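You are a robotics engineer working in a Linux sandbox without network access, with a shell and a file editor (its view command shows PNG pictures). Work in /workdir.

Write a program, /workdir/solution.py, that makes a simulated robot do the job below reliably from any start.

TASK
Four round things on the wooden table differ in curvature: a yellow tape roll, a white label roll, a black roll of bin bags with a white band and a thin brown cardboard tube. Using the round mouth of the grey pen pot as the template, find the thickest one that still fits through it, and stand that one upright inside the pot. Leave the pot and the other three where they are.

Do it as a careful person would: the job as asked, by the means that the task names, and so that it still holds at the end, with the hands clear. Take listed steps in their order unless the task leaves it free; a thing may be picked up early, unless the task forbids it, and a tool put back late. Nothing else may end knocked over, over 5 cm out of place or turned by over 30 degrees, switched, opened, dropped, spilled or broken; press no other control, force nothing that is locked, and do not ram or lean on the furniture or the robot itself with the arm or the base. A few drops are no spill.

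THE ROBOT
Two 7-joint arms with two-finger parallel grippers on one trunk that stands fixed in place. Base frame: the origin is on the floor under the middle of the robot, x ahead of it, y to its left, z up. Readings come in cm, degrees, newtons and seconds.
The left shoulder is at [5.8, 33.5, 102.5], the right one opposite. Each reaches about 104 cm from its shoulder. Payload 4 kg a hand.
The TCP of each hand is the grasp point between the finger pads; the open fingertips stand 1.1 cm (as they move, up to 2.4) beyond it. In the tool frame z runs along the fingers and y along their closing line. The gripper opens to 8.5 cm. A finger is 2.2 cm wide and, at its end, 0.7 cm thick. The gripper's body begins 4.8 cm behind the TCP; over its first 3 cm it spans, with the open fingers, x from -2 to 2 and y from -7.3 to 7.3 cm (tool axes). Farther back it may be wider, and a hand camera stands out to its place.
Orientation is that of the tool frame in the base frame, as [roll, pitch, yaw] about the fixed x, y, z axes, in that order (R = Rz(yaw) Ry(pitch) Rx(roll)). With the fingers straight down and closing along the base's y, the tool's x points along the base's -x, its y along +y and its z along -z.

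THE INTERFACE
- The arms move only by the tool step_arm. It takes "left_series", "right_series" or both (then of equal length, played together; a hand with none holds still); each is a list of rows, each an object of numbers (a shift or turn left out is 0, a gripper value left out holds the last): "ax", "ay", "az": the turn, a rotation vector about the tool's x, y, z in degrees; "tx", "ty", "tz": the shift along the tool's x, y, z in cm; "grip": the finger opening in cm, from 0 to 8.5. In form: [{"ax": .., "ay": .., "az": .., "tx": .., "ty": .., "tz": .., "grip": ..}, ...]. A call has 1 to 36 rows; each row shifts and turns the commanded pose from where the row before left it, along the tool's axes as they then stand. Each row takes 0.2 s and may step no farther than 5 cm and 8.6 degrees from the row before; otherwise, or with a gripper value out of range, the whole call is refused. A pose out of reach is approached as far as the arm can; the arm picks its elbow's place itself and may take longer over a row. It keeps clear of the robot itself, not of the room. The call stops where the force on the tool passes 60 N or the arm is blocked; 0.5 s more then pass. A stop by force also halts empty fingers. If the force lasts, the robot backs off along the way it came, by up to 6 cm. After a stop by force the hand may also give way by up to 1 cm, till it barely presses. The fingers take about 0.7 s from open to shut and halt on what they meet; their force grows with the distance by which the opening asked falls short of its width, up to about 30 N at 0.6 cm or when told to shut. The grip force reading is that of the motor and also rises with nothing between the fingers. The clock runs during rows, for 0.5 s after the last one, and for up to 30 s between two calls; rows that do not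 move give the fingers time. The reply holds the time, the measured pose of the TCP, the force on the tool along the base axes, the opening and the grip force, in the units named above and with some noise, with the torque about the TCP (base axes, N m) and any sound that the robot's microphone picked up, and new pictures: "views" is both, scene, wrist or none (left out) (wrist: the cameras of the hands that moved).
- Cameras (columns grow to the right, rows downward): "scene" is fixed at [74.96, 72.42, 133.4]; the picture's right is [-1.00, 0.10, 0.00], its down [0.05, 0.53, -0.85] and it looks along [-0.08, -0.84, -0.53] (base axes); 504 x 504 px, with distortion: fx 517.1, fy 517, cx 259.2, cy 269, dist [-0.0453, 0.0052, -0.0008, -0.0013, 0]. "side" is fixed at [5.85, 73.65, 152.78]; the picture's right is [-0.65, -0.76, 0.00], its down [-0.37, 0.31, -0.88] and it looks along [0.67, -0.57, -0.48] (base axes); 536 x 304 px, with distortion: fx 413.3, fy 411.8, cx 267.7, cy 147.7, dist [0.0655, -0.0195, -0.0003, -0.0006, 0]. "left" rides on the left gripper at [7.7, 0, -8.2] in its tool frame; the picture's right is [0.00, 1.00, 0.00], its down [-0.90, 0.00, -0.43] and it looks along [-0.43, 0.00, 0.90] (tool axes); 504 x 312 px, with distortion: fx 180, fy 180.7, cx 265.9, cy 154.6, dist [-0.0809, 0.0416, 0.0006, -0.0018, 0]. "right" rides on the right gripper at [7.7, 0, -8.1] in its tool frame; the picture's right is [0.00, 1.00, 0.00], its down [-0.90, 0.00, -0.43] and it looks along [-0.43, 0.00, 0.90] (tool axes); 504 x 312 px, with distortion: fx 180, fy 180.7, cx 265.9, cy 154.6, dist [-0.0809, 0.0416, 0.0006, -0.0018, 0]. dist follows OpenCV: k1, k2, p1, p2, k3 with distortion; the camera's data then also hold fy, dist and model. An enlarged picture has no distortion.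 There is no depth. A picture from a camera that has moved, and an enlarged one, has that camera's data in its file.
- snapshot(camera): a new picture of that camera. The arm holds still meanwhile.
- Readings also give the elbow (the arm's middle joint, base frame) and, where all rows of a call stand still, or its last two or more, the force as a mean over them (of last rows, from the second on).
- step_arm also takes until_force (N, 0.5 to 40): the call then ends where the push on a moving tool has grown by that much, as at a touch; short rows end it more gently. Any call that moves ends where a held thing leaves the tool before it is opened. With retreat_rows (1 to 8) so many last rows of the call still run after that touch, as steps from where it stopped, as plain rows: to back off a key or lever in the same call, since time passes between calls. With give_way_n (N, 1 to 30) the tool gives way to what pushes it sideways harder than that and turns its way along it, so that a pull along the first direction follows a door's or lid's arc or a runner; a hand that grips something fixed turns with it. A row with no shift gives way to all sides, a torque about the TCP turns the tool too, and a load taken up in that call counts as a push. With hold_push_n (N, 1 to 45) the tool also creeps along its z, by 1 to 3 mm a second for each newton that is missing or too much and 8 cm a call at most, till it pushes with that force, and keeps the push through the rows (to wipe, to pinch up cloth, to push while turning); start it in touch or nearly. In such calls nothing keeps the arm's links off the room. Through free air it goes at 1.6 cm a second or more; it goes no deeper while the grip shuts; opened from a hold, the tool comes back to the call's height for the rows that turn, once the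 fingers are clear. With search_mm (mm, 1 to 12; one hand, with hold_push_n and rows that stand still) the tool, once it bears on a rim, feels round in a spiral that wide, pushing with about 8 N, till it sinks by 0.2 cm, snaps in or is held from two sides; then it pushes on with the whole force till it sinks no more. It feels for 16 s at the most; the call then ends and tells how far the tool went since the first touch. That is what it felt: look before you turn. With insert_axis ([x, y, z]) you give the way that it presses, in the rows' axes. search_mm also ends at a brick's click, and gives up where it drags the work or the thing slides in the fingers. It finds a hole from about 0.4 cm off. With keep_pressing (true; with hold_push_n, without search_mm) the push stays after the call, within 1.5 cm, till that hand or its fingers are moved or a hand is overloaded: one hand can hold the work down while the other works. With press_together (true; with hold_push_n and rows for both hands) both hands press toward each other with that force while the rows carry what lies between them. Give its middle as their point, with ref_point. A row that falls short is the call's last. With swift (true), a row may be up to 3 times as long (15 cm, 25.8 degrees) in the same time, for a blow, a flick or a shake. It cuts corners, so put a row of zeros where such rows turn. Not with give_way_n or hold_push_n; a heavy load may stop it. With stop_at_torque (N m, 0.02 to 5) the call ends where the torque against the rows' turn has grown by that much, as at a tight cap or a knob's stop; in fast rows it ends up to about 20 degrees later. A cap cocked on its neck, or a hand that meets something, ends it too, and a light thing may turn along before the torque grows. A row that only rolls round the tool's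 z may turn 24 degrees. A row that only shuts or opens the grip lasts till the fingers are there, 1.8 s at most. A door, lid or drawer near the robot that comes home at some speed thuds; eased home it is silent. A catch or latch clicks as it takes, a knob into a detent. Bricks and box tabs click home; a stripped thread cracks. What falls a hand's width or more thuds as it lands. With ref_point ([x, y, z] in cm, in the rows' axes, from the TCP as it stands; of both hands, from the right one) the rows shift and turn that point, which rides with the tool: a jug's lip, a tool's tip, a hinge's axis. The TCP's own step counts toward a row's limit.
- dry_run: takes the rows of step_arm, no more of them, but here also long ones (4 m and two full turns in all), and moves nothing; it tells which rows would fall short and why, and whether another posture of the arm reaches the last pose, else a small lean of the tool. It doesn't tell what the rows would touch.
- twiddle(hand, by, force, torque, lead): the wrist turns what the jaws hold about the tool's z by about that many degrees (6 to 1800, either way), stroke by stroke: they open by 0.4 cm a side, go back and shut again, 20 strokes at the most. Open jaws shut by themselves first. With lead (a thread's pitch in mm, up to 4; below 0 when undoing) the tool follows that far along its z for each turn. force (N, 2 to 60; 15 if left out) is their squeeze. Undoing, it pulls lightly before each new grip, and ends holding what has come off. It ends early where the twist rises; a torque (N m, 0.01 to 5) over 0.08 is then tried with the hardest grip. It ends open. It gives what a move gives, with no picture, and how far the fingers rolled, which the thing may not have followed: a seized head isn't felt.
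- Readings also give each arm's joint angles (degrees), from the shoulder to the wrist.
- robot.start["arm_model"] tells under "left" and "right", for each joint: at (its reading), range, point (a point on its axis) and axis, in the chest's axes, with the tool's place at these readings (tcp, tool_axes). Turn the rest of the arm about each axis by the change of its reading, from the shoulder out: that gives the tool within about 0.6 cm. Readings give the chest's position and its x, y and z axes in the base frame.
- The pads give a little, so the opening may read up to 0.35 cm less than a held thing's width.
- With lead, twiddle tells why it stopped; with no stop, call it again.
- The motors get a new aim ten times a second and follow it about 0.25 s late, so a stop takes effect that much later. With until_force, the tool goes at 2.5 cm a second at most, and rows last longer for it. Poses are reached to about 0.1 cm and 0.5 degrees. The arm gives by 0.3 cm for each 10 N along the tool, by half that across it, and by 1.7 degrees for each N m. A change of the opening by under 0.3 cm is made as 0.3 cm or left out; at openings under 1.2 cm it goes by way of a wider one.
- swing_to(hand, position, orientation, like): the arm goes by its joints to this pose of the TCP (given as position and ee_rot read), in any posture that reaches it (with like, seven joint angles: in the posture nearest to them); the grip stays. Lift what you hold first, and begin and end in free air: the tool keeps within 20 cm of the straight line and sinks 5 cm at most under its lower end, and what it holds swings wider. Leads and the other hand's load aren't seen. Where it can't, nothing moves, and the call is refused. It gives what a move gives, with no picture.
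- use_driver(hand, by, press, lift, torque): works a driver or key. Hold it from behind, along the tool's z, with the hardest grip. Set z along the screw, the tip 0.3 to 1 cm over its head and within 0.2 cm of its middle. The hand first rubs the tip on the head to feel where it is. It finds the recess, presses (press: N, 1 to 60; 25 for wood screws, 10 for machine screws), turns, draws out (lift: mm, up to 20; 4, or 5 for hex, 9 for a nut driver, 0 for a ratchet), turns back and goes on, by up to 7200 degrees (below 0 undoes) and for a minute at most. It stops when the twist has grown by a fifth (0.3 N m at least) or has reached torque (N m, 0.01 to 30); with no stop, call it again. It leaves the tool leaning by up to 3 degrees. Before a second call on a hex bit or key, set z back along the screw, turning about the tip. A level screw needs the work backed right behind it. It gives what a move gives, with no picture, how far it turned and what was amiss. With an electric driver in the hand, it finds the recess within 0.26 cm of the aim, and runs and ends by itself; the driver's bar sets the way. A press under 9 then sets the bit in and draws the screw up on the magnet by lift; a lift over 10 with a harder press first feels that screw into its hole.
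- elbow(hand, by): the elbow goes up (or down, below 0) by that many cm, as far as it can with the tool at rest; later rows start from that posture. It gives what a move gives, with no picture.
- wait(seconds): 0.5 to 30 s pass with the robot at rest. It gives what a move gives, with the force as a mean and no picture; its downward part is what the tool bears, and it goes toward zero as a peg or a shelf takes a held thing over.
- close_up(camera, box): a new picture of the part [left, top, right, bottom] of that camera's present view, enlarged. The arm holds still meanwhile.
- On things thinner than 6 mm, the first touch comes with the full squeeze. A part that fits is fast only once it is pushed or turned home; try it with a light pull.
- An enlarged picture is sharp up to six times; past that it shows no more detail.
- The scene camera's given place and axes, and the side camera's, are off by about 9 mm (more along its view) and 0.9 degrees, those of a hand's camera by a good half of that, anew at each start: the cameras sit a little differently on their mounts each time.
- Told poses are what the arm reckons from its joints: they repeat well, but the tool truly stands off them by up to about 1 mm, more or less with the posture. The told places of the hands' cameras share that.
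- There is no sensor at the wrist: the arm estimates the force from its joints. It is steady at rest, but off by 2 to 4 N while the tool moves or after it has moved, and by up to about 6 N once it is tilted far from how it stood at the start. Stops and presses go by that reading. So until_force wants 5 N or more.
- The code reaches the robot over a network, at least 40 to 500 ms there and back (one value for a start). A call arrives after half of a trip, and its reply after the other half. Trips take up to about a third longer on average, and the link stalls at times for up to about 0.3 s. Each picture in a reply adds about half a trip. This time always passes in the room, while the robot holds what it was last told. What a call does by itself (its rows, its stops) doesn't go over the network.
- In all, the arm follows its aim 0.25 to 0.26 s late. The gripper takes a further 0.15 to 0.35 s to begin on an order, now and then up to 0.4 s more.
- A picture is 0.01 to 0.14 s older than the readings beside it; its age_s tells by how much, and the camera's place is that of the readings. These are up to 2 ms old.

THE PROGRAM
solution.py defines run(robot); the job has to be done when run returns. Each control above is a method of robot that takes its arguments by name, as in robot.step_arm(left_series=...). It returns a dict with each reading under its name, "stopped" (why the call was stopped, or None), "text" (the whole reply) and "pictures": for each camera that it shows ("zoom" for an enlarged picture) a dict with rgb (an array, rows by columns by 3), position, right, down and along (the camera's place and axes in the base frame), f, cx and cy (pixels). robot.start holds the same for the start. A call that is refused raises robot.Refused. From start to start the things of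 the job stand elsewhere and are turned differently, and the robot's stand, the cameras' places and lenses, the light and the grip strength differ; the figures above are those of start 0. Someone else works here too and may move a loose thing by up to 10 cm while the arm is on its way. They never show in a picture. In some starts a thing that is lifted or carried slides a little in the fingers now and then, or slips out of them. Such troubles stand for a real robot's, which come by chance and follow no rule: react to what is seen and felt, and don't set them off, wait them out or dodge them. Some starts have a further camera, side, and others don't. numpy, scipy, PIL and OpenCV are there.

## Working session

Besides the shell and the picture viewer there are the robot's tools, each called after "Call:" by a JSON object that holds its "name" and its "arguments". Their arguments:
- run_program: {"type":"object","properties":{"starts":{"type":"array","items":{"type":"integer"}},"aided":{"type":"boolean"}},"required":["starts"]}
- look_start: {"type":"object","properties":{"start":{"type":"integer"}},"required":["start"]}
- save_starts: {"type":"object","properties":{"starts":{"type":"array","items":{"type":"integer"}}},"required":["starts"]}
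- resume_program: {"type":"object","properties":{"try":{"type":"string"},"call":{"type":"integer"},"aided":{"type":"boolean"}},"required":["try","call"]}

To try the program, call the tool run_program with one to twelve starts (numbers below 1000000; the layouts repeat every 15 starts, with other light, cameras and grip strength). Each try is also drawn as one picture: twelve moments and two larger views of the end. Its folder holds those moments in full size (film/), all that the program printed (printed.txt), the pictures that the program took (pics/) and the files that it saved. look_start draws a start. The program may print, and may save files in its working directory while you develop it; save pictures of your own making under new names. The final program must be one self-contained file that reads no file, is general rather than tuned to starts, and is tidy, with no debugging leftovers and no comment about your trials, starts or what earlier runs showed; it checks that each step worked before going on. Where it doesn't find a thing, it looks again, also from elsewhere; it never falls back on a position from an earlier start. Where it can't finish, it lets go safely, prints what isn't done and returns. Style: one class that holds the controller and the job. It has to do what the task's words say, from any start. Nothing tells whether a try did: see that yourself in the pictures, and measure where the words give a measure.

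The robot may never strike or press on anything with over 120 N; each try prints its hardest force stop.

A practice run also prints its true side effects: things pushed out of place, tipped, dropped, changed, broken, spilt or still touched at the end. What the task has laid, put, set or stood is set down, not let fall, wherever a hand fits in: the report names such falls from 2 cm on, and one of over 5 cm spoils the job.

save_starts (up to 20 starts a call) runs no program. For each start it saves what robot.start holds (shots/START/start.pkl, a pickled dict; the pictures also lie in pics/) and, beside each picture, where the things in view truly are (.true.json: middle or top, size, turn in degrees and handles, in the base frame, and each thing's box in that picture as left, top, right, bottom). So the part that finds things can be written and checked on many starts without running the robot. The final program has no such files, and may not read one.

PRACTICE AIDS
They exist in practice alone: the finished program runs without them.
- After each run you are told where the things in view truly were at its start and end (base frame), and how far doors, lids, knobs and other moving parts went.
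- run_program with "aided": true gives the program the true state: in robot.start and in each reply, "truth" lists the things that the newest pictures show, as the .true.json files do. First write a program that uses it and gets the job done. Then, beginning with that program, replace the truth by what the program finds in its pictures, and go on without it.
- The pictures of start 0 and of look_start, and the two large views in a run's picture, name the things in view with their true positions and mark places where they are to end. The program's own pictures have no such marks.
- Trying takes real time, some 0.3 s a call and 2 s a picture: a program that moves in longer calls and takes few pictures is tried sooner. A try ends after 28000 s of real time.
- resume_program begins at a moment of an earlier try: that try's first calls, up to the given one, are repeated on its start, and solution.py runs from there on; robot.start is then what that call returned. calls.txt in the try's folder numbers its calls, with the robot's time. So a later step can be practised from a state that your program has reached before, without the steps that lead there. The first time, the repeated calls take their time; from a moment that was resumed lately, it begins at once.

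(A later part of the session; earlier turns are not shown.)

```bash
cd /workdir && cat src/c_plan.py dev/build.sh dev/debug_tail.py
```

```text
# ---------------------------------------------------------------------------- arm and way

def arm_geometry(start, hand):
    model = start["arm_model"][hand]
    shoulder, elbow, wrist, tcp = np.array(model["point"][1::2] + [model["tcp"]])
    return Record(side=SIDE[hand], shoulder=shoulder + start["chest position"], limits=np.array(model["range"]),
                  upper=np.linalg.norm(elbow - shoulder), fore=np.linalg.norm(wrist - elbow),
                  hand=np.linalg.norm(tcp - wrist))


def zyz_angles(matrices):
    return np.degrees([np.arctan2(matrices[..., 1, 2], matrices[..., 0, 2]),
                       np.arccos(np.clip(matrices[..., 2, 2], -1, 1)),
                       np.arctan2(matrices[..., 2, 1], -matrices[..., 2, 0])])


def joint_angles(arm, positions, axes, swivel, flip):
    """Joint angles for tool poses, with the elbow `swivel` outward of upright and either wrist bend."""
    to_wrist = positions - arm.hand * axes[..., 2] - arm.shoulder
    line = unit(to_wrist)
    span = np.clip(np.linalg.norm(to_wrist, axis=-1, keepdims=True), 12.0, arm.upper + arm.fore - 0.01)
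    outward = unit(np.cross(UP, line))
    bulge = (np.cos(np.radians(swivel)) * np.cross(line, outward)
             + np.sin(np.radians(swivel)) * arm.side * outward)
    cosine = (arm.upper ** 2 + span ** 2 - arm.fore ** 2) / (2 * arm.upper * span)
    upper = cosine * line + np.sqrt(1 - cosine ** 2) * bulge
    fore = unit(span * line - arm.upper * upper)
    hinge = np.cross(bulge, line)
    a, b, c = zyz_angles(np.stack([np.cross(hinge, upper), hinge, upper], axis=-1))
    back = np.abs(c) > 90
    forearm = np.stack([np.cross(hinge, fore), hinge, fore], axis=-2)
    d, e, f = zyz_angles(forearm @ axes * [-1, -1, 1])
    bend = np.degrees(np.arccos(np.clip(np.sum(upper * fore, axis=-1), -1, 1)))
    return wrap(np.stack([-arm.side * (a + 180 * back), np.where(back, -b, b), arm.side * (c + 180 * back), bend,
                          arm.side * (d + 180 * flip), -e if flip else e, arm.side * (f + 180 * flip)], axis=-1))


def ease(arm, joints):
    """By how many degrees ways [..., pose, joint] keep off the joints' ends and the singular postures."""
    joints = np.unwrap(joints, period=360, axis=-2)
    room = np.minimum(joints - arm.limits[:, 0], arm.limits[:, 1] - joints).min(axis=-1) - 4
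    bent = np.minimum.reduce([np.abs(joints[..., 1]) - 3, joints[..., 3] - 18, np.abs(joints[..., 5]) - 12])
    return np.minimum(room, bent).min(axis=-1)


def hand_clearance(positions, axes, opening, things):
    """The least gap between the hand at these poses and the things."""
    boxes = hand_boxes(opening)
    points = np.concatenate([skin(thing, 4) for thing in things])
    local = ((points - positions[:, None]) @ axes)[:, :, None]
    return np.linalg.norm(np.maximum(np.maximum(boxes[:, 0] - local, local - boxes[:, 1]), 0), axis=-1).min()


def hand_depth(axes, opening):
    """How far the hand reaches below its TCP."""
    return -(hand_boxes(opening) * axes[2]).min(axis=1).sum(axis=1).min()


def room_round(spots, things, table_corners):
    """Level distances of spots from the nearest thing and from the table's edge."""
    gaps = [gap_to(thing, np.concatenate([spots, np.full_like(spots[..., :1], thing.centre[2])], axis=-1))
            for thing in things]
    inward = unit(np.roll(table_corners, -1, axis=0) - table_corners)[:, ::-1] * [-1, 1]
    return np.min(gaps, axis=0), (spots @ inward.T - np.sum(table_corners * inward, axis=1)).min(axis=-1)


def find_route(start, goals, radius, things, table_corners, shoulder):
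    """Spots along a short, gently bent way to one of the goals, wide of the things and the edge."""
    share = np.linspace(0, 1, 25)[:, None]
    routes = []
    for goal, middle, aside in itertools.product(goals, (0.2, 0.5, 0.8), range(-36, 37, 4)):
        via = start + middle * (goal - start) + aside * unit(goal - start)[::-1] * [-1, 1]
        routes.append((1 - share) ** 2 * start + 2 * share * (1 - share) * via + share ** 2 * goal)
    routes = np.array(routes)
    gap, edge = room_round(routes, things, table_corners)
    reach = level_distance(routes, shoulder)
    risk = (100 * ramp(gap - radius, 2, 0) + 3 * ramp(gap - radius, 12, 0) ** 2 + 3 * ramp(edge, 18, 0) ** 2
            + 100 * ramp(edge, 4, 0) + 20 * ramp(reach, 93, 103) + 10 * ramp(reach, 60, 50))
    steps = np.linalg.norm(np.diff(routes, axis=1), axis=-1)
    best = np.argmin(np.sum(steps * (1 + risk[:, 1:]), axis=1) + 5 * risk[:, -1])
    return Record(spots=routes[best], covered=np.r_[0, np.cumsum(steps[best])],
                  open=gap[best].min() > min(radius + 1.0, gap[best, 0] - 0.1))


def grip_depth(roll, pitch):
    """How far below its upper end the roll can be held without that end meeting the palm."""
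    pitch = np.radians(pitch)
    return min(GRIP_DEPTH, (4.3 - roll.radius * np.cos(pitch)) / max(np.sin(pitch), 0.01))


def way_rows(poses, speed):
    """step_arm rows through poses at up to `speed` cm a second, starting and ending softly."""
    positions = np.array([pose[0] for pose in poses])
    turns = Rotation.from_matrix([pose[1] for pose in poses])
    twists = (turns[:-1].inv() * turns[1:]).as_rotvec()
    spans = np.maximum(np.linalg.norm(np.diff(positions, axis=0), axis=1),
                       0.6 * np.degrees(np.linalg.norm(twists, axis=1))) + 1e-6
    share = np.linspace(0, 1, int(1.3 * spans.sum() / (0.2 * speed)) + 3)
    share = 0.4 * share + 0.6 * share ** 2 * (3 - 2 * share)
    marks = np.interp(share * spans.sum(), np.r_[0, np.cumsum(spans)], np.arange(len(poses)))
    legs = np.minimum(marks.astype(int), len(spans) - 1)
    part = (marks - legs)[:, None]
    places = positions[legs] + part * (positions[legs + 1] - positions[legs])
    frames = turns[legs] * Rotation.from_rotvec(part * twists[legs])
    steps = np.hstack([frames[:-1].inv().apply(np.diff(places, axis=0)),
                       (frames[:-1].inv() * frames[1:]).as_rotvec(degrees=True)])
    return [dict(zip(("tx", "ty", "tz", "ax", "ay", "az"), step)) for step in steps.tolist()]


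#!/bin/sh
# usage: build.sh [final | extra files...]
cd /workdir; cat src/[a-z]_*.py > dev/sol.py
if [ "$1" = final ]; then cp dev/sol.py solution.py; else cat dev/sol.py dev/debug_tail.py "$@" > solution.py; fi
python3 -c "import sys; sys.dont_write_bytecode=True; sys.path.insert(0,'/workdir'); import solution"


# ---- development instrumentation
import pickle as _pk, traceback as _tb, time as _tm
_LOG=[]; _DBG=[]; _TRUTH={}
def _fmt(x):
    if isinstance(x,Record) and hasattr(x,'centre'): return f"<{x.kind} {x.centre.round(2)} tilt {tilt(x):.1f} head {bearing(x.axis):.0f}>"
    if isinstance(x,Record) and hasattr(x,'worth'): return f"<plan {x.hand} worth {x.worth:.1f} grasp {x.positions[2].round(1)} z {x.axes[2][:,2].round(2)} end z {x.axes[-1][:,2].round(2)} swivel {x.swivel} flip {x.flip} spot {x.spot} skew {getattr(x,'skew',None)}>"
    if isinstance(x,(bool,np.bool_,str,float,int)) or x is None: return str(x)
    if isinstance(x,np.ndarray) and x.size<4: return str(x.round(2))
    return '.'
def _wrap(name):
    f=getattr(PotFitter,name)
    def g(self,*a,**k):
        _DBG.append(f"> {name} {' '.join(_fmt(x) for x in a)}")
        try: r=f(self,*a,**k)
        except Exception as e:
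            _DBG.append(f"! {name} {e!r}"); raise
        extra=''
        if name=='watch_held': extra=_fmt(self.roll)+f" in tool {self.held.centre.round(2)} TRUE {_TRUTH.get('roll of bin bags')}"
        if name=='survey':
            extra=f"table {self.table:.2f} "+' '.join(_fmt(b)+f" {2*b.radius:.2f}x{b.length:.2f}" for b in self.things.values())+str({h:v.round(2) for h,v in self.fixes.items()})+f" TRUE {_TRUTH}"
            _pk.dump({k:v for k,v in vars(self).items() if k not in('robot','wide','readings')},open('state.pkl','wb'))
        if r is not None or extra or name=='confirm': _DBG.append(f"< {name} {_fmt(r)} {extra}")
        return r
    setattr(PotFitter,name,g)
for _n in 'survey confirm watch_held find_roll plan_carry plan_righting grasp carry bring_over_pot lower stand_on_table right_roll put_down withdraw lift'.split():
    if hasattr(PotFitter,_n): _wrap(_n)
_call=PotFitter.call
def _c(self,control,**a):
    try: r=_call(self,control,**a)
    except Exception as e:
        _DBG.append(f"! {control} {e!r}"); raise
    rr=dict(r); rr['pictures']={c:{**p,'rgb':cv2.imencode('.jpg',p['rgb'],[cv2.IMWRITE_JPEG_QUALITY,97,cv2.IMWRITE_JPEG_SAMPLING_FACTOR,0x111111])[1]} for c,p in r.get('pictures',{}).items()}
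    _LOG.append((control,rr))
    for t in r.get('truth') or []:
        if 'centre' in t and t['name'] in ('roll of bin bags','pen pot','empty roll core','packing tape roll','label roll'): _TRUTH[t['name']]=(t['centre'],t['tilt'])
    if control not in('snapshot','close_up','dry_run'):
        h=a.get('hand') or ('left' if 'left_series' in a else 'right' if 'right_series' in a else self.worker or 'left')
        _DBG.append(f"  #{len(_LOG)-1} {control} {h} t={r['t']} {r[h+'_position']} q={np.round(r[h+'_joint angles']).astype(int).tolist()} F={r[h+'_contact_force']} w={r[h+'_width']} {(r['stopped'] or '')[:75]} {[l for l in r['text'].splitlines() if 'sound' in l or 'thud' in l or 'heard' in l] or ''}")
    return r
PotFitter.call=_c
_run=run
def run(robot):
    _LOG.append(('start',{k:v for k,v in robot.start.items() if k!='pictures'}))
    try: (globals().get('_custom') or _run)(robot)
    except Exception:
        _DBG.append(_tb.format_exc()); print(_tb.format_exc()[-600:])
    finally:
        _pk.dump(_LOG,open('log.pkl','wb')); open('dbg.txt','w').write('\n'.join(_DBG)+'\n')
```

```bash
cd /workdir && sed -n 1,420p src/d_job.py
```

```text
# ---------------------------------------------------------------------------- the job

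class PotFitter:
    """Drives the robot through the job. A step that goes wrong raises RuntimeError."""

    def __init__(self, robot):
        self.robot = robot
        self.readings = dict(robot.start)
        self.arms = {hand: arm_geometry(robot.start, hand) for hand in SIDE}
        self.fixes = {hand: np.zeros(6) for hand in SIDE}   # corrections of the camera mounts
        self.wide = {}                                      # each hand's latest whole view
        self.table = USUAL_TABLE_HEIGHT
        self.table_corners = None
        self.things = {}
        self.mouth = None
        self.chosen = None
        self.worker = None                                  # the hand that is away from its lookout
        self.held = None                                    # the held roll, in the tool frame

    # ------------------------------------------------------------------ moving

    def call(self, control, **arguments):
        reply = getattr(self.robot, control)(**arguments)
        self.readings.update(reply)
        return reply

    def pose(self, hand):
        angles = self.readings[f"{hand}_ee_rot"]
        return (np.array(self.readings[f"{hand}_position"], float),
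                Rotation.from_euler("xyz", angles, degrees=True).as_matrix())

    def opening(self, hand):
        return self.readings[f"{hand}_width"]

    def holds_roll(self):
        return self.held is not None and abs(self.opening(self.worker) - 2 * self.held.radius) < 0.7

    def check_hold(self, stop=None):
        if self.held is not None and (not self.holds_roll() or "left the tool" in (stop or "")):
            raise RuntimeError("the roll slipped out of the fingers")

    def play(self, hand, poses, speed, **options):
        """Run the hand through the poses once; tell why it stopped, if it did."""
        rows = way_rows([self.pose(hand), *poses], speed)
        for first in range(0, len(rows), 36):
            stop = self.call("step_arm", **{f"{hand}_series": rows[first:first + 36]}, **options)["stopped"]
            self.check_hold(stop)
            if stop:
                return stop
        return None

    def move(self, hand, *poses, speed=15.0):
        """Go through the poses and make sure that the last is reached."""
        poses = list(poses)
        for _ in range(4):
            stop = self.play(hand, poses, speed)
            position, axes = self.pose(hand)
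            askew = np.degrees(Rotation.from_matrix(axes.T @ poses[-1][1]).magnitude())
            if not stop and np.linalg.norm(position - poses[-1][0]) < 0.4 and askew < 1.5:
                return
            if (stop and "force" in stop) or np.linalg.norm(self.readings[f"{hand}_contact_force"]) > 20:
                raise RuntimeError(f"the {hand} hand met something")
            self.call("wait", seconds=0.5)
            nearest = np.argmin([np.linalg.norm(pose[0] - position) for pose in poses])
            poses, speed = poses[nearest:] if stop else poses[-1:], max(speed / 2, 1.0)
        raise RuntimeError(f"the {hand} hand fell short of its pose")

    def lift(self, rise):
        """Raise the working hand; an outstretched arm can only do so slowly."""
        position, axes = self.pose(self.worker)
        reach = level_distance(position, self.arms[self.worker].shoulder)
        self.move(self.worker, (position + rise * UP, axes), speed=np.interp(reach, [93, 97], [8.0, 1.2]))

    def swing(self, hand, pose, like):
        angles = Rotation.from_matrix(pose[1]).as_euler("xyz", degrees=True)
        goal = dict(hand=hand, position=pose[0].tolist(), orientation=angles.tolist())
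        try:
            self.call("swing_to", like=like.tolist(), **goal)
        except self.robot.Refused:
            position, axes = self.pose(hand)
            nearer = position + 8 * unit(self.lookout(hand)[0] + 10 * UP - position)
            self.play(hand, [(nearer, axes)], 15.0)
            self.call("swing_to", like=like.tolist(), **goal)
        if np.linalg.norm(self.pose(hand)[0] - pose[0]) > 3:
            raise RuntimeError(f"the {hand} arm did not finish its swing")

    def set_fingers(self, opening):
        self.call("step_arm", **{f"{self.worker}_series": [{"grip": opening}]})

    def lookout(self, hand, variant=0):
        """A pose from which the hand's camera overlooks the table."""
        x, y, z, heading, pitch = ((47, 30, 120, 20, 42), (56, 17, 124, 0, 48),
                                   (50, 42, 122, 40, 46), (42, 22, 122, -5, 52))[variant % 4]
        return np.array([x, SIDE[hand] * y, z], float), tool_axes(-SIDE[hand] * heading, pitch)

    def to_lookouts(self, variant=0):
        for hand in sorted(SIDE, key=lambda name: name != self.worker):
            pose = self.lookout(hand, variant)
            if np.linalg.norm(self.pose(hand)[0] - pose[0]) > 1:
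                self.swing(hand, pose, joint_angles(self.arms[hand], *pose, 0, False))
        self.worker = None

    # ------------------------------------------------------------------ looking

    def picture(self, hand, body=None):
        """A whole view of a hand's camera, or a close-up of a body; None if that shows nothing."""
        if body is None:
            picture = self.call("snapshot", camera=hand)["pictures"][hand]
        else:
            wide = self.wide[hand]
            if wide is None or not in_sight(wide, skin(body, 3)).any():
                return None
            pixels = project(wide, skin(changed(body, radius=body.radius + 2.5, length=body.length + 4)))
            low, high = np.maximum(pixels.min(axis=0), 0), np.minimum(pixels.max(axis=0), wide.size)
            if min(high - low) < 12:
                return None
            box = np.r_[low, high].astype(int).tolist()
            picture = self.call("close_up", camera=hand, box=box)["pictures"]["zoom"]
        view = make_view(picture, hand, {name: (*self.pose(name), self.opening(name)) for name in SIDE})
        view = view and remounted(view, self.fixes[hand])
        if body is None:
            self.wide[hand] = view
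        return view

    def pictures(self, hands, body=None):
        return [view for view in (self.picture(hand, body) for hand in hands) if view]

    def survey(self):
        """Measure all things, the table and the camera mounts.

        Each camera looks once from under its hand and once from over it, which tells the errors
        of its mount apart from the places of the things.
        """
        for hand, side in SIDE.items():
            position, axes = self.pose(hand)
            raised = at_height(position, max(position[2], USUAL_TABLE_HEIGHT + HOVER_HEIGHT + 4))
            from_under = np.array([54.0, side * 24.0, 121.0]), tool_axes(-side * 12.0, 60.0, False)
            self.play(hand, [(raised, axes), from_under], 18.0)
        shapes = {kind: Record(kind=kind, radius=look.radius, length=look.length) for kind, look in KINDS.items()}
        bodies, sightings, latest = {}, [], {}
        for look in range(5):
            if look:
                self.to_lookouts(look - 1)
            wide = self.pictures(SIDE)
            for kind, body in spot_things(wide, shapes, self.table).items() if wide else ():
                if kind not in latest or np.linalg.norm(bodies[latest[kind]].centre - body.centre) > 4.5:
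                    latest[kind] = (kind, look)
                bodies[latest[kind]] = body
                sightings += [(latest[kind], changed(view, look=look)) for view in self.pictures(SIDE, body)]
            if not look:
                continue
            bodies, fixes, self.table = fit_scene(bodies, sightings, self.table)
            seen = {key: [] for key in bodies}
            for key, view in sightings:
                view = remounted(view, fixes[view.hand])
                if agreement(bodies[key], view) > 0.5:
                    seen[key].append(view)
            confirmed = {key[0]: key for key in bodies if len(seen[key]) >= 2}
            if len(confirmed) == len(KINDS):
                break
        self.fixes = fixes
        self.things = {kind: bodies[confirmed[kind]] for kind in KINDS if kind in confirmed}
        for kind in KINDS.keys() - confirmed.keys():
            print(f"The {KINDS[kind].name} was not found.")
        if "pot" not in confirmed:
            raise RuntimeError("there is no mouth to compare the things with")
        self.mouth = mouth_diameter(self.things["pot"], seen[confirmed["pot"]])
        self.to_lookouts()
        self.table_corners = table_outline(self.pictures(SIDE), self.table)

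    def choose(self):
        """The thickest thing that passes through the pot's mouth."""
        widths = {kind: 2 * body.radius for kind, body in self.things.items() if kind != "pot"}
        print(f"The mouth is {self.mouth:.1f} cm wide; "
              + ", ".join(f"the {KINDS[kind].name} {width:.1f}" for kind, width in widths.items()) + ".")
        fitting = [kind for kind, width in widths.items() if width < self.mouth]
        if not fitting:
            raise RuntimeError("none of the things found fits through the mouth")
        self.chosen = max(fitting, key=widths.get)
        print(f"The thickest that fits is the {KINDS[self.chosen].name}.")
        if self.roll.length < self.things["pot"].length + GRIP_DEPTH + 2:
            raise RuntimeError("it is too short to be held while it is stood in the pot")

    @property
    def roll(self):
        """The chosen thing as it was last seen, in the base frame."""
        if self.held is None:
            return self.things[self.chosen]
        position, axes = self.pose(self.worker)
        return changed(self.held, centre=position + axes @ self.held.centre, axis=axes @ self.held.axis)

    @property
    def others(self):
        return [body for kind, body in self.things.items() if kind != self.chosen]

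    @property
    def watchers(self):
        return [hand for hand in SIDE if hand != self.worker]

    def confirm(self, guess, own_views=()):
        """The thing's exact pose near a guess, from close-ups; None if it is not there."""
        views = self.pictures(self.watchers, guess) + list(own_views)
        if not views:
            return None
        fits = [fit_pose(guess, views, 2.5, self.table)]
        if guess.kind == self.chosen and len(views) > 1:
            fits.append(fit_pose(fit_pose(guess, views, 2.5), views, 1.0))
        scores = np.array([[agreement(body, view) for view in views] for body in fits])
        best = np.argmax(scores.mean(axis=1) - 0.1 * np.arange(len(fits)))
        return fits[best] if scores[best].max() > 0.5 else None

    def watch_others(self):
        """Follow up any of the other things that shows in a new place; tell if one did."""
        views = self.pictures(self.watchers)
        shapes = {body.kind: body for body in self.others}
        moved = False
        for kind, guess in spot_things(views, shapes, self.table, [self.roll]).items() if views else ():
            if guess.score > 0.6 and level_distance(guess.centre, shapes[kind].centre) > 1.8:
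                self.things[kind] = self.confirm(guess) or shapes[kind]
                moved |= level_distance(self.things[kind].centre, shapes[kind].centre) > 1
        return moved

    def watch_pot(self):
        self.things["pot"] = self.confirm(self.things["pot"]) or self.things["pot"]

    def find_roll(self):
        """Find the roll anew, from other lookouts if need be."""
        for variant in range(4):
            self.to_lookouts(variant)
            views = self.pictures(SIDE)
            guesses = list(spot_things(views, {self.chosen: self.roll}, self.table).values()) if views else []
            potted = at_height(self.things["pot"].centre, self.table + self.roll.length / 2)
            for guess in guesses + [changed(self.roll, centre=potted, axis=UP)]:
                roll = self.confirm(guess)
                if roll:
                    self.things[self.chosen] = roll
                    self.to_lookouts()
                    self.watch_others()
                    self.watch_pot()
                    return
        raise RuntimeError("the roll is nowhere to be seen")

    def take_as_held(self, roll):
        position, axes = self.pose(self.worker)
        self.held = changed(roll, centre=(roll.centre - position) @ axes, axis=roll.axis @ axes)

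    def watch_held(self):
        """See how the roll sits in the fingers: it may have slid along itself or pivoted."""
        roll = self.roll
        position, axes = self.pose(self.worker)
        roomy = changed(roll, centre=roll.centre - 2 * roll.axis, length=roll.length + 4)
        views = self.pictures([self.worker]) + self.pictures(self.watchers, roomy)

        def support(body):
            return sum(agreement(body, view) for view in views) / max(len(views), 1)

        def shifted(slide, pivot):
            pivoted = turn(axes[:, 1], pivot)
            return changed(roll, centre=position + pivoted @ (roll.centre - slide * roll.axis - position),
                           axis=pivoted @ roll.axis)

        best = roll
        for slides, pivots in (([0], [0]), (np.arange(-3, 6.1, 0.3), [0]),
                               (np.arange(-1, 6.1, 0.5), range(-24, 25, 3)), (range(6), range(-90, 91, 5))):
            guess = max((shifted(*change) for change in itertools.product(slides, pivots)), key=support)
            best = max(fit_pose(guess, views, 0.5, lean=0.05), best, key=support)
            if support(best) > 0.65:
                break
        if support(best) < 0.3:
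            self.call("wait", seconds=0.5)
            self.check_hold()
            raise RuntimeError("the roll cannot be made out in the fingers")
        self.take_as_held(best)

    def roll_is_potted(self):
        pot = self.things["pot"]
        return (level_distance(foot(self.roll), pot.centre) < self.mouth / 2
                and foot(self.roll)[2] < self.table + 1.5 and tilt(self.roll) < 6)

    # ------------------------------------------------------------------ planning

    def route(self, hand, start, spot):
        """The way over the table to a spot, or to beside the pot if there is none."""
        pot = self.things["pot"]
        if spot is not None:
            goals = [spot]
        else:
            away = bearing(start - pot.centre) + np.arange(0, 360, 20)
            goals = (pot.centre + (pot.radius + self.roll.radius + BESIDE_POT) * direction(away))[:, :2]
        return find_route(start[:2], goals, self.roll.radius, self.others, self.table_corners,
                          self.arms[hand].shoulder)

    def free_spot(self, near, pull):
        """A spot with room for the roll; `pull` weighs nearness against room."""
        spots = near[:2] + np.array(list(itertools.product(np.arange(-16.0, 17, 2), repeat=2)))
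        gap, edge = room_round(spots, self.others, self.table_corners)
        return spots[np.argmax(np.minimum(np.minimum(gap, edge), 14) - pull * level_distance(spots, near))]

    def merit(self, hand, positions, axes, swivel, flip):
        """How well the arm follows ways [..., pose] while clear of the other hand; bad below 0."""
        arm = self.arms[hand]
        watcher = self.lookout(OTHER[hand])[0]
        apart = np.min([np.linalg.norm(positions - back * axes[..., 2] - watcher, axis=-1).min(axis=-1)
                        for back in (0, arm.hand / 2, arm.hand)], axis=0)
        room = ease(arm, joint_angles(arm, positions, axes, swivel, flip))
        return np.minimum(np.minimum(room, 3 * (apart - 17)), 22)

    def way_in(self, grasp, axes):
        """Positions [..., pose] of the hover, the last look and the grasp."""
        stand_off = grasp - STAND_OFF * axes[..., 2]
        hover = stand_off + 5 * unit(np.array([0.0, 0.0, 0.0]) - stand_off * [1, 1, 0])
        hover[..., 2] = self.table + HOVER_HEIGHT
        return np.stack([hover, stand_off, np.broadcast_to(grasp, hover.shape)], axis=-2)

    def plan_carry(self, spot=None):
        """The best hand and grasp for carrying the standing roll into the pot or to a spot."""
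        roll, pot = self.roll, self.things["pot"]
        goal = pot.centre[:2] if spot is None else spot
        high = pot.length + RIM_CLEARANCE if spot is None else CARRY_HEIGHT
        skews = np.array(list(itertools.product(range(-90, 91, 15), repeat=2)), float)
        plans = []
        for hand in SIDE:
            shoulder, watcher = self.arms[hand].shoulder, self.lookout(OTHER[hand])[0]
            route = self.route(hand, roll.centre, spot).spots[::4]
            spots = np.array([route[0], *route, route[-1], goal, goal])
            rises = np.r_[0, np.full(len(route), CARRY_HEIGHT), high, high, 0]
            share = np.r_[0, np.linspace(0, 1, len(route)), 1, 1, 1]
            headings = bearing(spots - shoulder[:2]) + skews[:, :1] * (1 - share) + skews[:, 1:] * share
            hiding = ramp(np.abs(wrap(headings - bearing(spots - watcher[:2]))), 35, 10).max(axis=1)
            cost = (0.08 * np.abs(skews).sum(axis=1) + 0.05 * np.abs(skews[:, 0] - skews[:, 1]) + 10 * hiding
                    + 1.5 * np.maximum(level_distance(spots[[0, -1]], shoulder) - 92, 0).sum())
            for pitch in range(5, 46, 5):
                axes = tool_axes(headings, pitch)
                carried = np.column_stack([spots, foot(roll)[2] + rises + roll.length - grip_depth(roll, pitch)])
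                positions = np.concatenate([self.way_in(carried[0], axes[:, 0])[:, :2],
                                            np.broadcast_to(carried, (*headings.shape, 3)),
                                            self.way_in(carried[-1], axes[:, -1])[:, 1::-1]], axis=1)
                axes = axes[:, [0, 0, *range(len(spots)), -1, -1]]
                merits = self.merit(hand, positions, axes, 0, True)
                plans += [Record(hand=hand, positions=positions[i], axes=axes[i], swivel=0, flip=True, spot=spot,
                                 opening=OPEN, skew=skews[i, 1], worth=merits[i] - cost[i] - 0.25 * abs(pitch - 20))
                          for i in np.flatnonzero(merits > 0)]
        return self.first_clear(plans)

    def plan_righting(self, dropped_at):
        """The best hand and grasp for standing the fallen roll up again, on its old foot if possible."""
        share = np.linspace(0, 1, 10)
        spins = np.arange(-180, 181, 20)
        spinning = Rotation.from_rotvec(np.radians(np.outer(spins, share)).reshape(-1, 1) * UP).as_matrix()
        spinning = spinning.reshape(len(spins), len(share), 3, 3)
        plans = []
        for sign, pitch, lean in itertools.product((1, -1), range(5, 70, 10), (-20, -10, 0, 10, 20)):
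            roll = changed(self.roll, axis=sign * self.roll.axis)
            if roll.axis[2] < -0.2:
                continue
            inward = turn(roll.axis, lean) @ unit(roll.axis * roll.axis[2] - UP)
            closing = np.cross(inward, roll.axis)
            grasp_axes = turn(closing, -pitch) @ np.column_stack([roll.axis, closing, inward])
            grasp = roll.centre + roll.axis * (roll.length / 2 - grip_depth(roll, pitch))
            opening = min(OPEN, 2 * roll.radius + 2.2)
            depth = max(hand_depth(grasp_axes, width) for width in (opening, 2 * roll.radius))
            shy = max(0.0, self.table + 0.4 + depth - grasp[2]) / -inward[2]
            if shy > 1.3:
                continue
            grasp = grasp - shy * inward
            hinge, angle = np.cross(roll.axis, UP), np.degrees(np.arccos(roll.axis[2]))
            turns = spinning @ np.array([turn(hinge, angle * part) for part in share])
            roll_axes = turns @ roll.axis
            axes = (turns @ grasp_axes)[:, [0, 0, 0, *range(len(share)), -1, -1, -1]]
            upended = level_distance(foot(roll), dropped_at) > level_distance(roll.centre, dropped_at)
            cost = 0.03 * np.abs(spins) + 0.15 * abs(lean) + 0.1 * abs(pitch - 25) + 30 * upended
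            for spot in (self.free_spot(near, 0.7) for near in (foot(roll), roll.centre, grasp)):
                centres = np.zeros(roll_axes.shape)
                centres[..., :2] = roll.centre[:2] + np.outer(share, spot - roll.centre[:2])
                centres[..., 2] = [self.table + CARRY_HEIGHT + half_height(changed(roll, axis=axis))
                                   for axis in roll_axes[0]]
                cores = centres[:, 1:, None] + roll_axes[:, 1:, None] * np.linspace(-0.5, 0.5, 9)[:, None] * roll.length
                gaps = np.min([gap_to(thing, cores).min(axis=(1, 2)) for thing in self.others], axis=0)
                carried = centres + turns @ (grasp - roll.centre)
                positions = np.concatenate([
                    self.way_in(grasp, axes[:, 0]), carried,
                    self.way_in(carried[:, -1] - CARRY_HEIGHT * UP, axes[:, -1])[:, ::-1]], axis=1)
                for hand, swivel, flip in itertools.product(SIDE, (-25, 0, 25, 50), (False, True)):
                    merits = self.merit(hand, positions, axes, swivel, flip)
                    worth = merits - cost - 0.05 * abs(swivel) - 60 * ramp(gaps - roll.radius, 1.5, -1)
                    i = np.argmax(np.where(merits > 0, worth, -np.inf))
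                    if merits[i] > 0:
                        plans.append(Record(hand=hand, positions=positions[i], axes=axes[i], swivel=swivel,
                                            flip=flip, spot=spot, opening=opening, worth=worth[i]))
        return self.first_clear(plans)

    def first_clear(self, plans):
        """The worthiest plan in which the hand keeps off the other things."""
        plans = sorted(plans, key=lambda plan: -plan.worth)[:600]
        close = None
        for plan in plans:
            gap = hand_clearance(plan.positions, plan.axes, plan.opening, self.others)
            if gap > 1.2:
                return plan
            if gap > 0.4 and close is None:
                close = plan
        return close

    # ------------------------------------------------------------------ handling

    def grasp(self, plan):
        """Close in on the roll, following it if it is moved, and grip it."""
        hand, axes, planned = plan.hand, plan.axes[0], self.roll
        hover, stand_off, grasp = plan.positions[:3]
        self.worker = hand
        self.swing(hand, (hover, axes), joint_angles(self.arms[hand], hover, axes, plan.swivel, plan.flip))
        if abs(self.opening(hand) - plan.opening) > 0.3:
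            self.set_fingers(plan.opening)
        for position, speed in ((stand_off, 15.0), (grasp, 7.0), (grasp, 3.0)):
            roll = self.confirm(self.roll, self.pictures([hand]))
            if roll is None or abs(roll.axis @ planned.axis) < np.cos(np.radians(8)):
                raise RuntimeError("the roll is no longer where it was")
            self.things[self.chosen] = roll
            if speed > 3 and self.watch_others():
                raise RuntimeError("one of the things has been moved")
```

```bash
cd /workdir && sed -n 420,900p src/d_job.py
```

```text
                raise RuntimeError("one of the things has been moved")
            goal = position + roll.centre - planned.centre
            if np.linalg.norm(goal - self.pose(hand)[0]) > 0.3:
                self.move(hand, (goal, axes), speed=speed)
        self.set_fingers(0.0)
        self.take_as_held(changed(roll, axis=roll.axis * np.sign(roll.axis @ axes[:, 0])))
        if not self.holds_roll():
            raise RuntimeError("the fingers did not close on the roll")

    def holding_pose(self, spot, height, heading=None):
        """The tool pose at which the held roll is upright with its foot at this spot and height."""
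        axes = self.pose(self.worker)[1]
        axes = turn(np.cross(self.roll.axis, UP), np.degrees(np.arccos(min(1.0, self.roll.axis[2])))) @ axes
        if heading is not None:
            axes = turn(UP, heading - bearing(axes[:, 2])) @ axes
        return at_height(spot, height) - axes @ foot(self.held), axes

    def carry(self, plan):
        """Take the roll low over the table and round the other things, in legs with a look after each."""
        hand, shoulder = self.worker, self.arms[self.worker].shoulder
        self.lift(CARRY_HEIGHT)
        for _ in range(8):
            route = self.route(hand, foot(self.roll), plan.spot)
            position, axes = self.pose(hand)
            skew = wrap(bearing(axes[:, 2]) - bearing(position - shoulder))
            if route.covered[-1] < 1.5 and abs(plan.skew - skew) < 5:
                return
            height = self.table + CARRY_HEIGHT
            if not route.open:
                height = max(thing.centre[2] + half_height(thing) for thing in self.others) + RIM_CLEARANCE
            if height - foot(self.roll)[2] > 1.5:
                self.lift(height - foot(self.roll)[2])
            count = int(np.ceil(len(route.spots) / np.ceil(route.covered[-1] / 25 + 0.01)))
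            headings = bearing(route.spots - shoulder[:2]) + np.linspace(skew, plan.skew, len(route.spots))
            self.move(hand, *[self.holding_pose(spot, height, heading)
                              for spot, heading in zip(route.spots[1:count], headings[1:])], speed=9.0)
            self.watch_held()
            self.watch_others()
        raise RuntimeError("the roll did not get to its place")

    def bring_over_pot(self):
        """Raise the roll above the rim and line its foot up with the mouth."""
        for _ in range(8):
            pot = self.things["pot"]
            rim = pot.centre[2] + pot.length / 2
            off = level_distance(foot(self.roll), pot.centre)
            if off < 0.3 and tilt(self.roll) < 2:
                return
            if foot(self.roll)[2] < rim + (0.7 if off < 1.5 else RIM_CLEARANCE - 1):
                self.lift(rim + RIM_CLEARANCE - foot(self.roll)[2])
                self.watch_others()
            else:
                self.move(self.worker, self.holding_pose(pot.centre, foot(self.roll)[2]), speed=10.0)
            self.watch_pot()
            self.watch_held()
        raise RuntimeError("the roll could not be lined up with the mouth")

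    def lower(self, spot):
        """Lower the upright roll until it bears; tell if its foot got down to the table's level."""
        for _ in range(3):
            before = foot(self.roll)[2]
            self.play(self.worker, [self.holding_pose(spot, self.table - 0.5)], 4.0, until_force=7)
            self.watch_held()
            if foot(self.roll)[2] < self.table + 0.9:
                return True
            if before - foot(self.roll)[2] < 0.5:
                break
        return False

    def stand_in_pot(self):
        for _ in range(3):
            self.bring_over_pot()
            if self.lower(self.things["pot"].centre):
                return
            self.lift(2.0)
            self.watch_pot()
            self.watch_held()
        raise RuntimeError("the roll does not go down into the pot")

    def stand_on_table(self, spot):
        for _ in range(3):
            if tilt(self.roll) < 2 and level_distance(foot(self.roll), spot) < 1:
                break
            self.move(self.worker, self.holding_pose(spot, self.table + CARRY_HEIGHT), speed=8.0)
            self.watch_held()
        if not self.lower(spot):
            raise RuntimeError("the roll does not go down onto the table")

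    def right_roll(self, plan):
        """Lift the lying roll a little and turn it upright."""
        self.lift(plan.positions[3][2] - plan.positions[2][2])
        self.move(self.worker, *zip(plan.positions[4:-3], plan.axes[4:-3]), speed=12.0)
        self.watch_held()

    def put_down(self):
        """Set down a roll that is still held after a step went wrong."""
        position, axes = self.pose(self.worker)
        roll = self.roll
        if level_distance(foot(roll), self.things["pot"].centre) > 1 or foot(roll)[2] > self.table + self.things["pot"].length:
            position = position + at_height(self.free_spot(roll.centre, 0.7) - roll.centre[:2], 0)
            self.play(self.worker, [(position, axes)], 6.0)
        drop = roll.centre[2] - half_height(roll) - self.table + 0.5
        self.play(self.worker, [(position - drop * UP, axes)], 4.0, until_force=7)

    def withdraw(self):
        """Open the working hand and take it back and up, clear of everything."""
        if self.worker is None:
            return
        if self.held is not None:
            self.things[self.chosen], self.held = self.roll, None
            self.set_fingers(OPEN)
        position, axes = self.pose(self.worker)
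        if position[2] < self.table + HOVER_HEIGHT - 1:
            hover, stand_off, _ = self.way_in(position, axes)
            self.play(self.worker, [(stand_off, axes)], 8.0)
            self.move(self.worker, (hover, axes))
        if self.opening(self.worker) < OPEN - 0.3:
            self.set_fingers(OPEN)

    def handle_roll(self, dropped_at):
        """One handling: stand the roll in the pot, or up again, or where the other hand reaches it."""
        if tilt(self.roll) > 20:
            plan = self.plan_righting(dropped_at)
        else:
            plan = self.plan_carry() or self.plan_carry(self.free_spot(np.array([78.0, 0.0]), 0.5))
        if plan is None:
            raise RuntimeError("neither hand can take the roll where it is")
        self.grasp(plan)
        if tilt(self.roll) > 20:
            self.right_roll(plan)
        else:
            self.carry(plan)
        if plan.spot is None:
            self.stand_in_pot()
        else:
            self.stand_on_table(plan.spot)

    def attempt(self, step, *arguments):
        """Run a step; if it goes wrong, say why and tell so."""
        try:
            step(*arguments)
        except (RuntimeError, self.robot.Refused) as trouble:
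            print(f"Setback: {trouble}.")
            return False
        return True

    def run(self):
        if self.attempt(self.survey) and self.attempt(self.choose):
            left_at = self.roll.centre
            for _ in range(12):
                if not self.attempt(self.handle_roll, left_at) and self.holds_roll():
                    self.attempt(self.put_down)
                if self.held is not None:
                    left_at = foot(self.roll)
                self.attempt(self.withdraw)
                if not self.attempt(self.find_roll):
                    break
                if self.roll_is_potted():
                    print(f"Done: the {KINDS[self.chosen].name} stands upright in the pot.")
                    return
        print("Not done: nothing has been stood in the pot.")


def run(robot):
    PotFitter(robot).run()
```

```bash
cd /workdir && dev/build.sh && ls runs | tail -5
```

```text
005_start17
005_start6
005_start7
005_start8
005_start9
```

Call:
{"name": "run_program", "arguments": {"starts": [0,1,6], "aided": true}}

```text
start 0: the program ran to its end; ended at 90 s after 73 calls; force stops 0; side effects: none; picture: runs/006_start0/film.png
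truly, at the start (base frame, cm): roll of bin bags middle [97.1, -4.0, 84.9], turned 26.0 degrees; pen pot top [91.7, 16.6, 75.8], turned 88.0 degrees; empty roll core middle [70.5, 5.1, 77.0], turned -88.0 degrees
truly, at the end (base frame, cm): roll of bin bags middle [91.6, 16.5, 85.3], turned 45.0 degrees; pen pot top [91.7, 16.6, 75.8], turned 88.0 degrees
The mouth is 7.6 cm wide; the roll of bin bags 5.1, the label roll 8.1, the tape roll 10.7, the cardboard tube 3.1.
The thickest that fits is the roll of bin bags.
Done: the roll of bin bags stands upright in the pot.

start 1: the program ran to its end; ended at 177 s after 105 calls; force stops 0; side effects: bin bags was dropped, not set down; picture: runs/006_start1/film.png
truly, at the start (base frame, cm): roll of bin bags middle [68.8, 31.9, 84.9], turned -42.0 degrees; pen pot top [82.0, -11.3, 75.8], turned 46.0 degrees; empty roll core middle [70.2, 4.0, 77.0], turned -88.0 degrees; pen pot middle [82.0, -11.3, 80.3], turned 46.0 degrees
truly, at the end (base frame, cm): roll of bin bags middle [84.8, -11.8, 85.3], turned -77.0 degrees; pen pot top [83.9, -11.3, 75.8], turned 28.0 degrees
The mouth is 7.6 cm wide; the roll of bin bags 5.2, the label roll 8.2, the tape roll 10.7, the cardboard tube 3.1.
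The thickest that fits is the roll of bin bags.
Setback: the roll slipped out of the fingers.
Setback: the left hand fell short of its pose.
Done: the roll of bin bags stands upright in the pot.

start 6: the program ran to its end; ended at 85 s after 77 calls; force stops 0; side effects: none; picture: runs/006_start6/film.png
truly, at the start (base frame, cm): roll of bin bags middle [86.4, 0.6, 84.9], turned -95.0 degrees; pen pot top [85.9, -16.2, 75.8], turned 157.0 degrees; empty roll core middle [66.4, -9.7, 77.0], turned -95.0 degrees; pen pot middle [85.9, -16.2, 80.3], turned 157.0 degrees
truly, at the end (base frame, cm): roll of bin bags middle [86.2, -16.6, 85.3], turned -99.0 degrees; pen pot top [85.9, -16.2, 75.8], turned 157.0 degrees
The mouth is 7.5 cm wide; the roll of bin bags 5.1, the label roll 8.2, the tape roll 10.8, the cardboard tube 3.1.
The thickest that fits is the roll of bin bags.
Done: the roll of bin bags stands upright in the pot.
```

```bash
cd /workdir && cut -c1-420 runs/006_start1/dbg.txt
```

```text
> survey 
  #1 step_arm left t=3.2 [54.01, 23.94, 121.03] q=[38, 3, 30, 82, -4, 67, -175] F=[0.3, 1.5, 1.3] w=8.53  
  #2 step_arm right t=6.9 [54.05, -24.01, 120.94] q=[-39, 7, -56, 80, 8, 66, 175] F=[-1.2, -0.8, 0.0] w=8.53  
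  #15 swing_to left t=24.1 [47.02, 29.94, 120.02] q=[-10, -16, 3, 110, -32, 48, 47] F=[1.7, 2.5, 3.9] w=8.53  
  #16 swing_to right t=31.4 [47.0, -30.04, 120.0] q=[-12, -16, 2, 110, -33, 48, 48] F=[0.6, -0.8, 0.2] w=8.53  
< survey None table 75.53 <bags [68.91 31.68 84.91] tilt 0.2 head 39> 5.19x18.84 <labels [107.5   -5.08  79.47] tilt 0.0 head -138> 8.18x7.87 <pot [ 82.07 -11.35  80.41] tilt 0.0 head 67> 8.05x9.74 <tape [107.12   9.86  77.9 ] tilt 0.0 head -106> 10.73x4.69 <tube [70.32  3.91 77.05] tilt 90.0 head 2> 3.05x7.88{'left': array([-0.09,  0.21, -0.07,  0.21,  0.35, -0.3 ]), 'right': array([ 0.01, -0.23,  0.02,  0.31,  0.29
> plan_carry 
< plan_carry <plan left worth 14.2 grasp [68.9 31.7 89.3] z [ 0.64 -0.68 -0.34] end z [ 0.46 -0.82 -0.34] swivel 0 flip True spot None skew -30.0> 
> grasp <plan left worth 14.2 grasp [68.9 31.7 89.3] z [ 0.64 -0.68 -0.34] end z [ 0.46 -0.82 -0.34] swivel 0 flip True spot None skew -30.0>
  #31 swing_to left t=47.4 [58.2, 35.96, 108.54] q=[-36, 24, 2, 109, 100, -72, -49] F=[3.5, 2.8, 5.4] w=8.53  
> confirm <bags [68.91 31.68 84.91] tilt 0.2 head 39> .
< confirm <bags [68.93 31.68 84.93] tilt 0.0 head 105> 
  #35 step_arm left t=51.6 [62.47, 38.43, 92.66] q=[-36, 47, 0, 106, 93, -69, -29] F=[1.5, 3.3, 5.4] w=8.53  
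> confirm <bags [68.93 31.68 84.93] tilt 0.0 head 105> .
< confirm <bags [68.95 31.72 84.91] tilt 0.0 head 129> 
  #39 step_arm left t=56.3 [68.98, 31.67, 89.38] q=[-27, 53, -4, 101, 84, -62, -28] F=[1.1, 5.0, 3.9] w=8.53  
> confirm <bags [68.95 31.72 84.91] tilt 0.0 head 129> .
< confirm <bags [68.97 31.71 84.91] tilt 0.1 head 56> 
  #42 step_arm left t=59.5 [68.98, 31.77, 89.45] q=[-27, 53, -4, 101, 84, -62, -28] F=[1.1, 5.0, 4.0] w=5.11  
> carry <plan left worth 14.2 grasp [68.9 31.7 89.3] z [ 0.64 -0.68 -0.34] end z [ 0.46 -0.82 -0.34] swivel 0 flip True spot None skew -30.0>
> lift 4.5
  #43 step_arm left t=61.3 [68.95, 31.75, 93.91] q=[-27, 47, -4, 101, 87, -61, -34] F=[2.7, 4.5, -0.1] w=5.11  
  #44 step_arm left t=66.1 [85.51, 12.88, 93.98] q=[-5, 60, -5, 66, 90, -48, -59] F=[0.9, 4.6, 1.3] w=5.11  
> watch_held 
< watch_held None <bags [85.45 13.02 89.38] tilt 0.2 head -81> in tool [-4.37 -0.05  1.45] TRUE ([85.4, 13.1, 89.5], 0)
  #48 step_arm left t=70.8 [83.61, -0.92, 94.2] q=[6, 60, -9, 67, 83, -38, -54] F=[4.5, 5.4, 6.3] w=5.15  
> watch_held 
< watch_held None <bags [83.3   0.31 85.25] tilt 4.6 head -108> in tool [-8.82 -0.42  1.91] TRUE ([83.4, 0.5, 85.1], 5)
> lift 4.169732859303906
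  #52 step_arm left t=76.0 [83.65, -0.93, 98.18] q=[6, 57, -7, 66, 87, -38, -62] F=[3.1, 2.7, 2.8] w=4.07 stopped in row 5 (left hand): the held thing left the tool; the commanded p 
! lift RuntimeError('the roll slipped out of the fingers')
! carry RuntimeError('the roll slipped out of the fingers')
> withdraw 
  #53 step_arm left t=78.0 [83.64, -0.92, 98.17] q=[6, 57, -7, 66, 87, -38, -62] F=[2.6, 3.2, 3.5] w=8.53  
  #54 step_arm left t=80.8 [78.11, 6.7, 101.58] q=[-2, 47, -8, 82, 86, -43, -55] F=[2.5, 2.3, 3.3] w=8.53  
  #55 step_arm left t=82.5 [73.07, 6.27, 108.51] q=[-2, 36, -8, 89, 88, -43, -60] F=[2.3, 3.8, 2.8] w=8.53  
> find_roll 
  #56 swing_to left t=90.1 [46.99, 30.01, 120.0] q=[-10, -16, 3, 110, -32, 48, 47] F=[0.0, 3.3, 2.3] w=8.53  
> confirm <bags [84.    1.   84.95] tilt 0.0 head 0>
< confirm <bags [83.27  0.68 84.93] tilt 0.0 head 19> 
> confirm <pot [ 82.07 -11.35  80.41] tilt 0.0 head 67>
< confirm <pot [ 82.08 -11.35  80.41] tilt 0.0 head 72> 
> plan_carry 
< plan_carry <plan left worth 18.2 grasp [83.3  0.7 89.3] z [ 0.92 -0.39 -0.09] end z [ 0.86 -0.51 -0.09] swivel 0 flip True spot None skew 0.0> 
> grasp <plan left worth 18.2 grasp [83.3  0.7 89.3] z [ 0.92 -0.39 -0.09] end z [ 0.86 -0.51 -0.09] swivel 0 flip True spot None skew 0.0>
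  #65 swing_to left t=100.3 [69.11, 4.29, 108.5] q=[25, 32, -1, 117, -4, -54, 2] F=[1.7, 4.9, 5.7] w=8.53  
> confirm <bags [83.27  0.68 84.93] tilt 0.0 head 19> .
< confirm <bags [83.25  0.64 84.95] tilt 0.1 head 38> 
  #69 step_arm left t=104.7 [74.09, 4.48, 90.24] q=[22, 60, 0, 108, 1, -73, 0] F=[1.7, 2.6, 5.7] w=8.53  
> confirm <bags [83.25  0.64 84.95] tilt 0.1 head 38> .
< confirm <bags [83.29  0.66 84.94] tilt 0.0 head 42> 
  #73 step_arm left t=109.5 [83.3, 0.63, 89.45] q=[22, 66, 0, 87, 1, -58, 0] F=[1.0, 3.6, 6.4] w=8.53  
> confirm <bags [83.29  0.66 84.94] tilt 0.0 head 42> .
< confirm <bags [83.25  0.67 84.92] tilt 0.0 head 26> 
  #76 step_arm left t=112.7 [83.31, 0.66, 89.47] q=[22, 66, 0, 87, 1, -58, -1] F=[1.0, 3.6, 6.5] w=5.11  
> carry <plan left worth 18.2 grasp [83.3  0.7 89.3] z [ 0.92 -0.39 -0.09] end z [ 0.86 -0.51 -0.09] swivel 0 flip True spot None skew 0.0>
> lift 4.5
  #77 step_arm left t=114.4 [83.32, 0.61, 93.87] q=[22, 60, 0, 88, 1, -54, 0] F=[2.3, 3.6, 2.2] w=5.08  
> bring_over_pot 
> lift 9.380410786530675
  #78 step_arm left t=117.0 [83.37, 0.58, 103.37] q=[22, 50, 0, 89, 1, -44, 0] F=[1.9, 3.7, 2.3] w=5.08  
> confirm <pot [ 82.08 -11.35  80.41] tilt 0.0 head 72>
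< confirm <pot [ 82.07 -11.34  80.4 ] tilt 0.0 head 68> 
> watch_held 
< watch_held None <bags [ 76.05   3.81 103.12] tilt 88.4 head -24> in tool [-0.9  -0.07 -7.95] TRUE ([83.3, 0.7, 95.1], 0)
  #83 step_arm left t=127.6 [82.19, -8.09, 116.11] q=[30, 99, 3, 4, -6, -75, 6] F=[1.2, 3.5, 6.1] w=5.08  
  #84 step_arm left t=128.7 [82.1, -8.09, 116.23] q=[30, 100, 3, 1, -6, -74, 6] F=[1.8, 2.4, 5.7] w=5.08  
  #85 wait left t=130.0 [82.1, -8.09, 116.26] q=[30, 100, 3, 1, -6, -74, 6] F=[1.7, 2.5, 5.6] w=5.08  
  #86 step_arm left t=132.0 [81.75, -8.13, 116.57] q=[30, 100, 6, 2, -9, -75, 6] F=[1.8, 3.6, 6.4] w=5.08  
  #87 wait left t=133.2 [81.75, -8.13, 116.57] q=[30, 100, 6, 2, -9, -75, 6] F=[1.8, 3.7, 6.3] w=5.08  
  #88 step_arm left t=138.2 [80.38, -8.03, 117.85] q=[30, 99, 26, 1, -29, -76, 6] F=[2.6, 2.3, 4.5] w=5.08  
  #89 step_arm left t=140.1 [80.28, -8.01, 118.0] q=[30, 99, 29, 2, -32, -77, 6] F=[1.5, 2.5, 7.6] w=5.08  
  #90 wait left t=141.4 [80.26, -8.02, 118.05] q=[30, 99, 29, 2, -32, -77, 6] F=[1.5, 2.6, 7.7] w=5.08  
  #91 step_arm left t=150.0 [78.8, -8.05, 119.37] q=[31, 98, 66, 1, -69, -78, 6] F=[0.9, 3.2, 5.3] w=5.08  
  #92 step_arm left t=153.0 [78.35, -8.05, 119.68] q=[32, 98, 75, 2, -77, -78, 6] F=[1.6, 3.2, 4.8] w=5.08  
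  #93 wait left t=154.2 [78.36, -8.04, 119.71] q=[32, 98, 75, 2, -77, -78, 6] F=[1.7, 3.2, 4.9] w=5.08  
! bring_over_pot RuntimeError('the left hand fell short of its pose')
> put_down 
  #94 step_arm left t=156.2 [74.17, -5.97, 119.77] q=[49, 95, 76, 42, -77, -84, -17] F=[2.5, 3.0, 7.8] w=5.08  
  #95 step_arm left t=162.6 [74.21, -6.28, 108.23] q=[40, 106, 72, 20, -77, -92, -4] F=[1.5, 3.2, 6.8] w=5.08 stopped in row 23 (left hand): the arm was blocked (hand on something outsi 
> withdraw 
  #96 step_arm left t=164.2 [74.0, -6.37, 108.22] q=[41, 105, 72, 22, -77, -92, -5] F=[1.4, 2.4, 9.3] w=8.53  ['heard: thud']
> find_roll 
  #97 swing_to left t=173.4 [47.01, 29.97, 119.97] q=[-12, -16, 1, 110, -33, 48, 48] F=[0.5, 1.8, 3.7] w=8.53  
> confirm <bags [ 86.   -12.    84.95] tilt 0.0 head 0>
< confirm <bags [ 84.98 -11.82  85.03] tilt 0.0 head -0> 
> confirm <pot [ 82.07 -11.34  80.4 ] tilt 0.0 head 68>
< confirm <pot [ 83.97 -11.41  80.4 ] tilt 0.0 head 58> 
```

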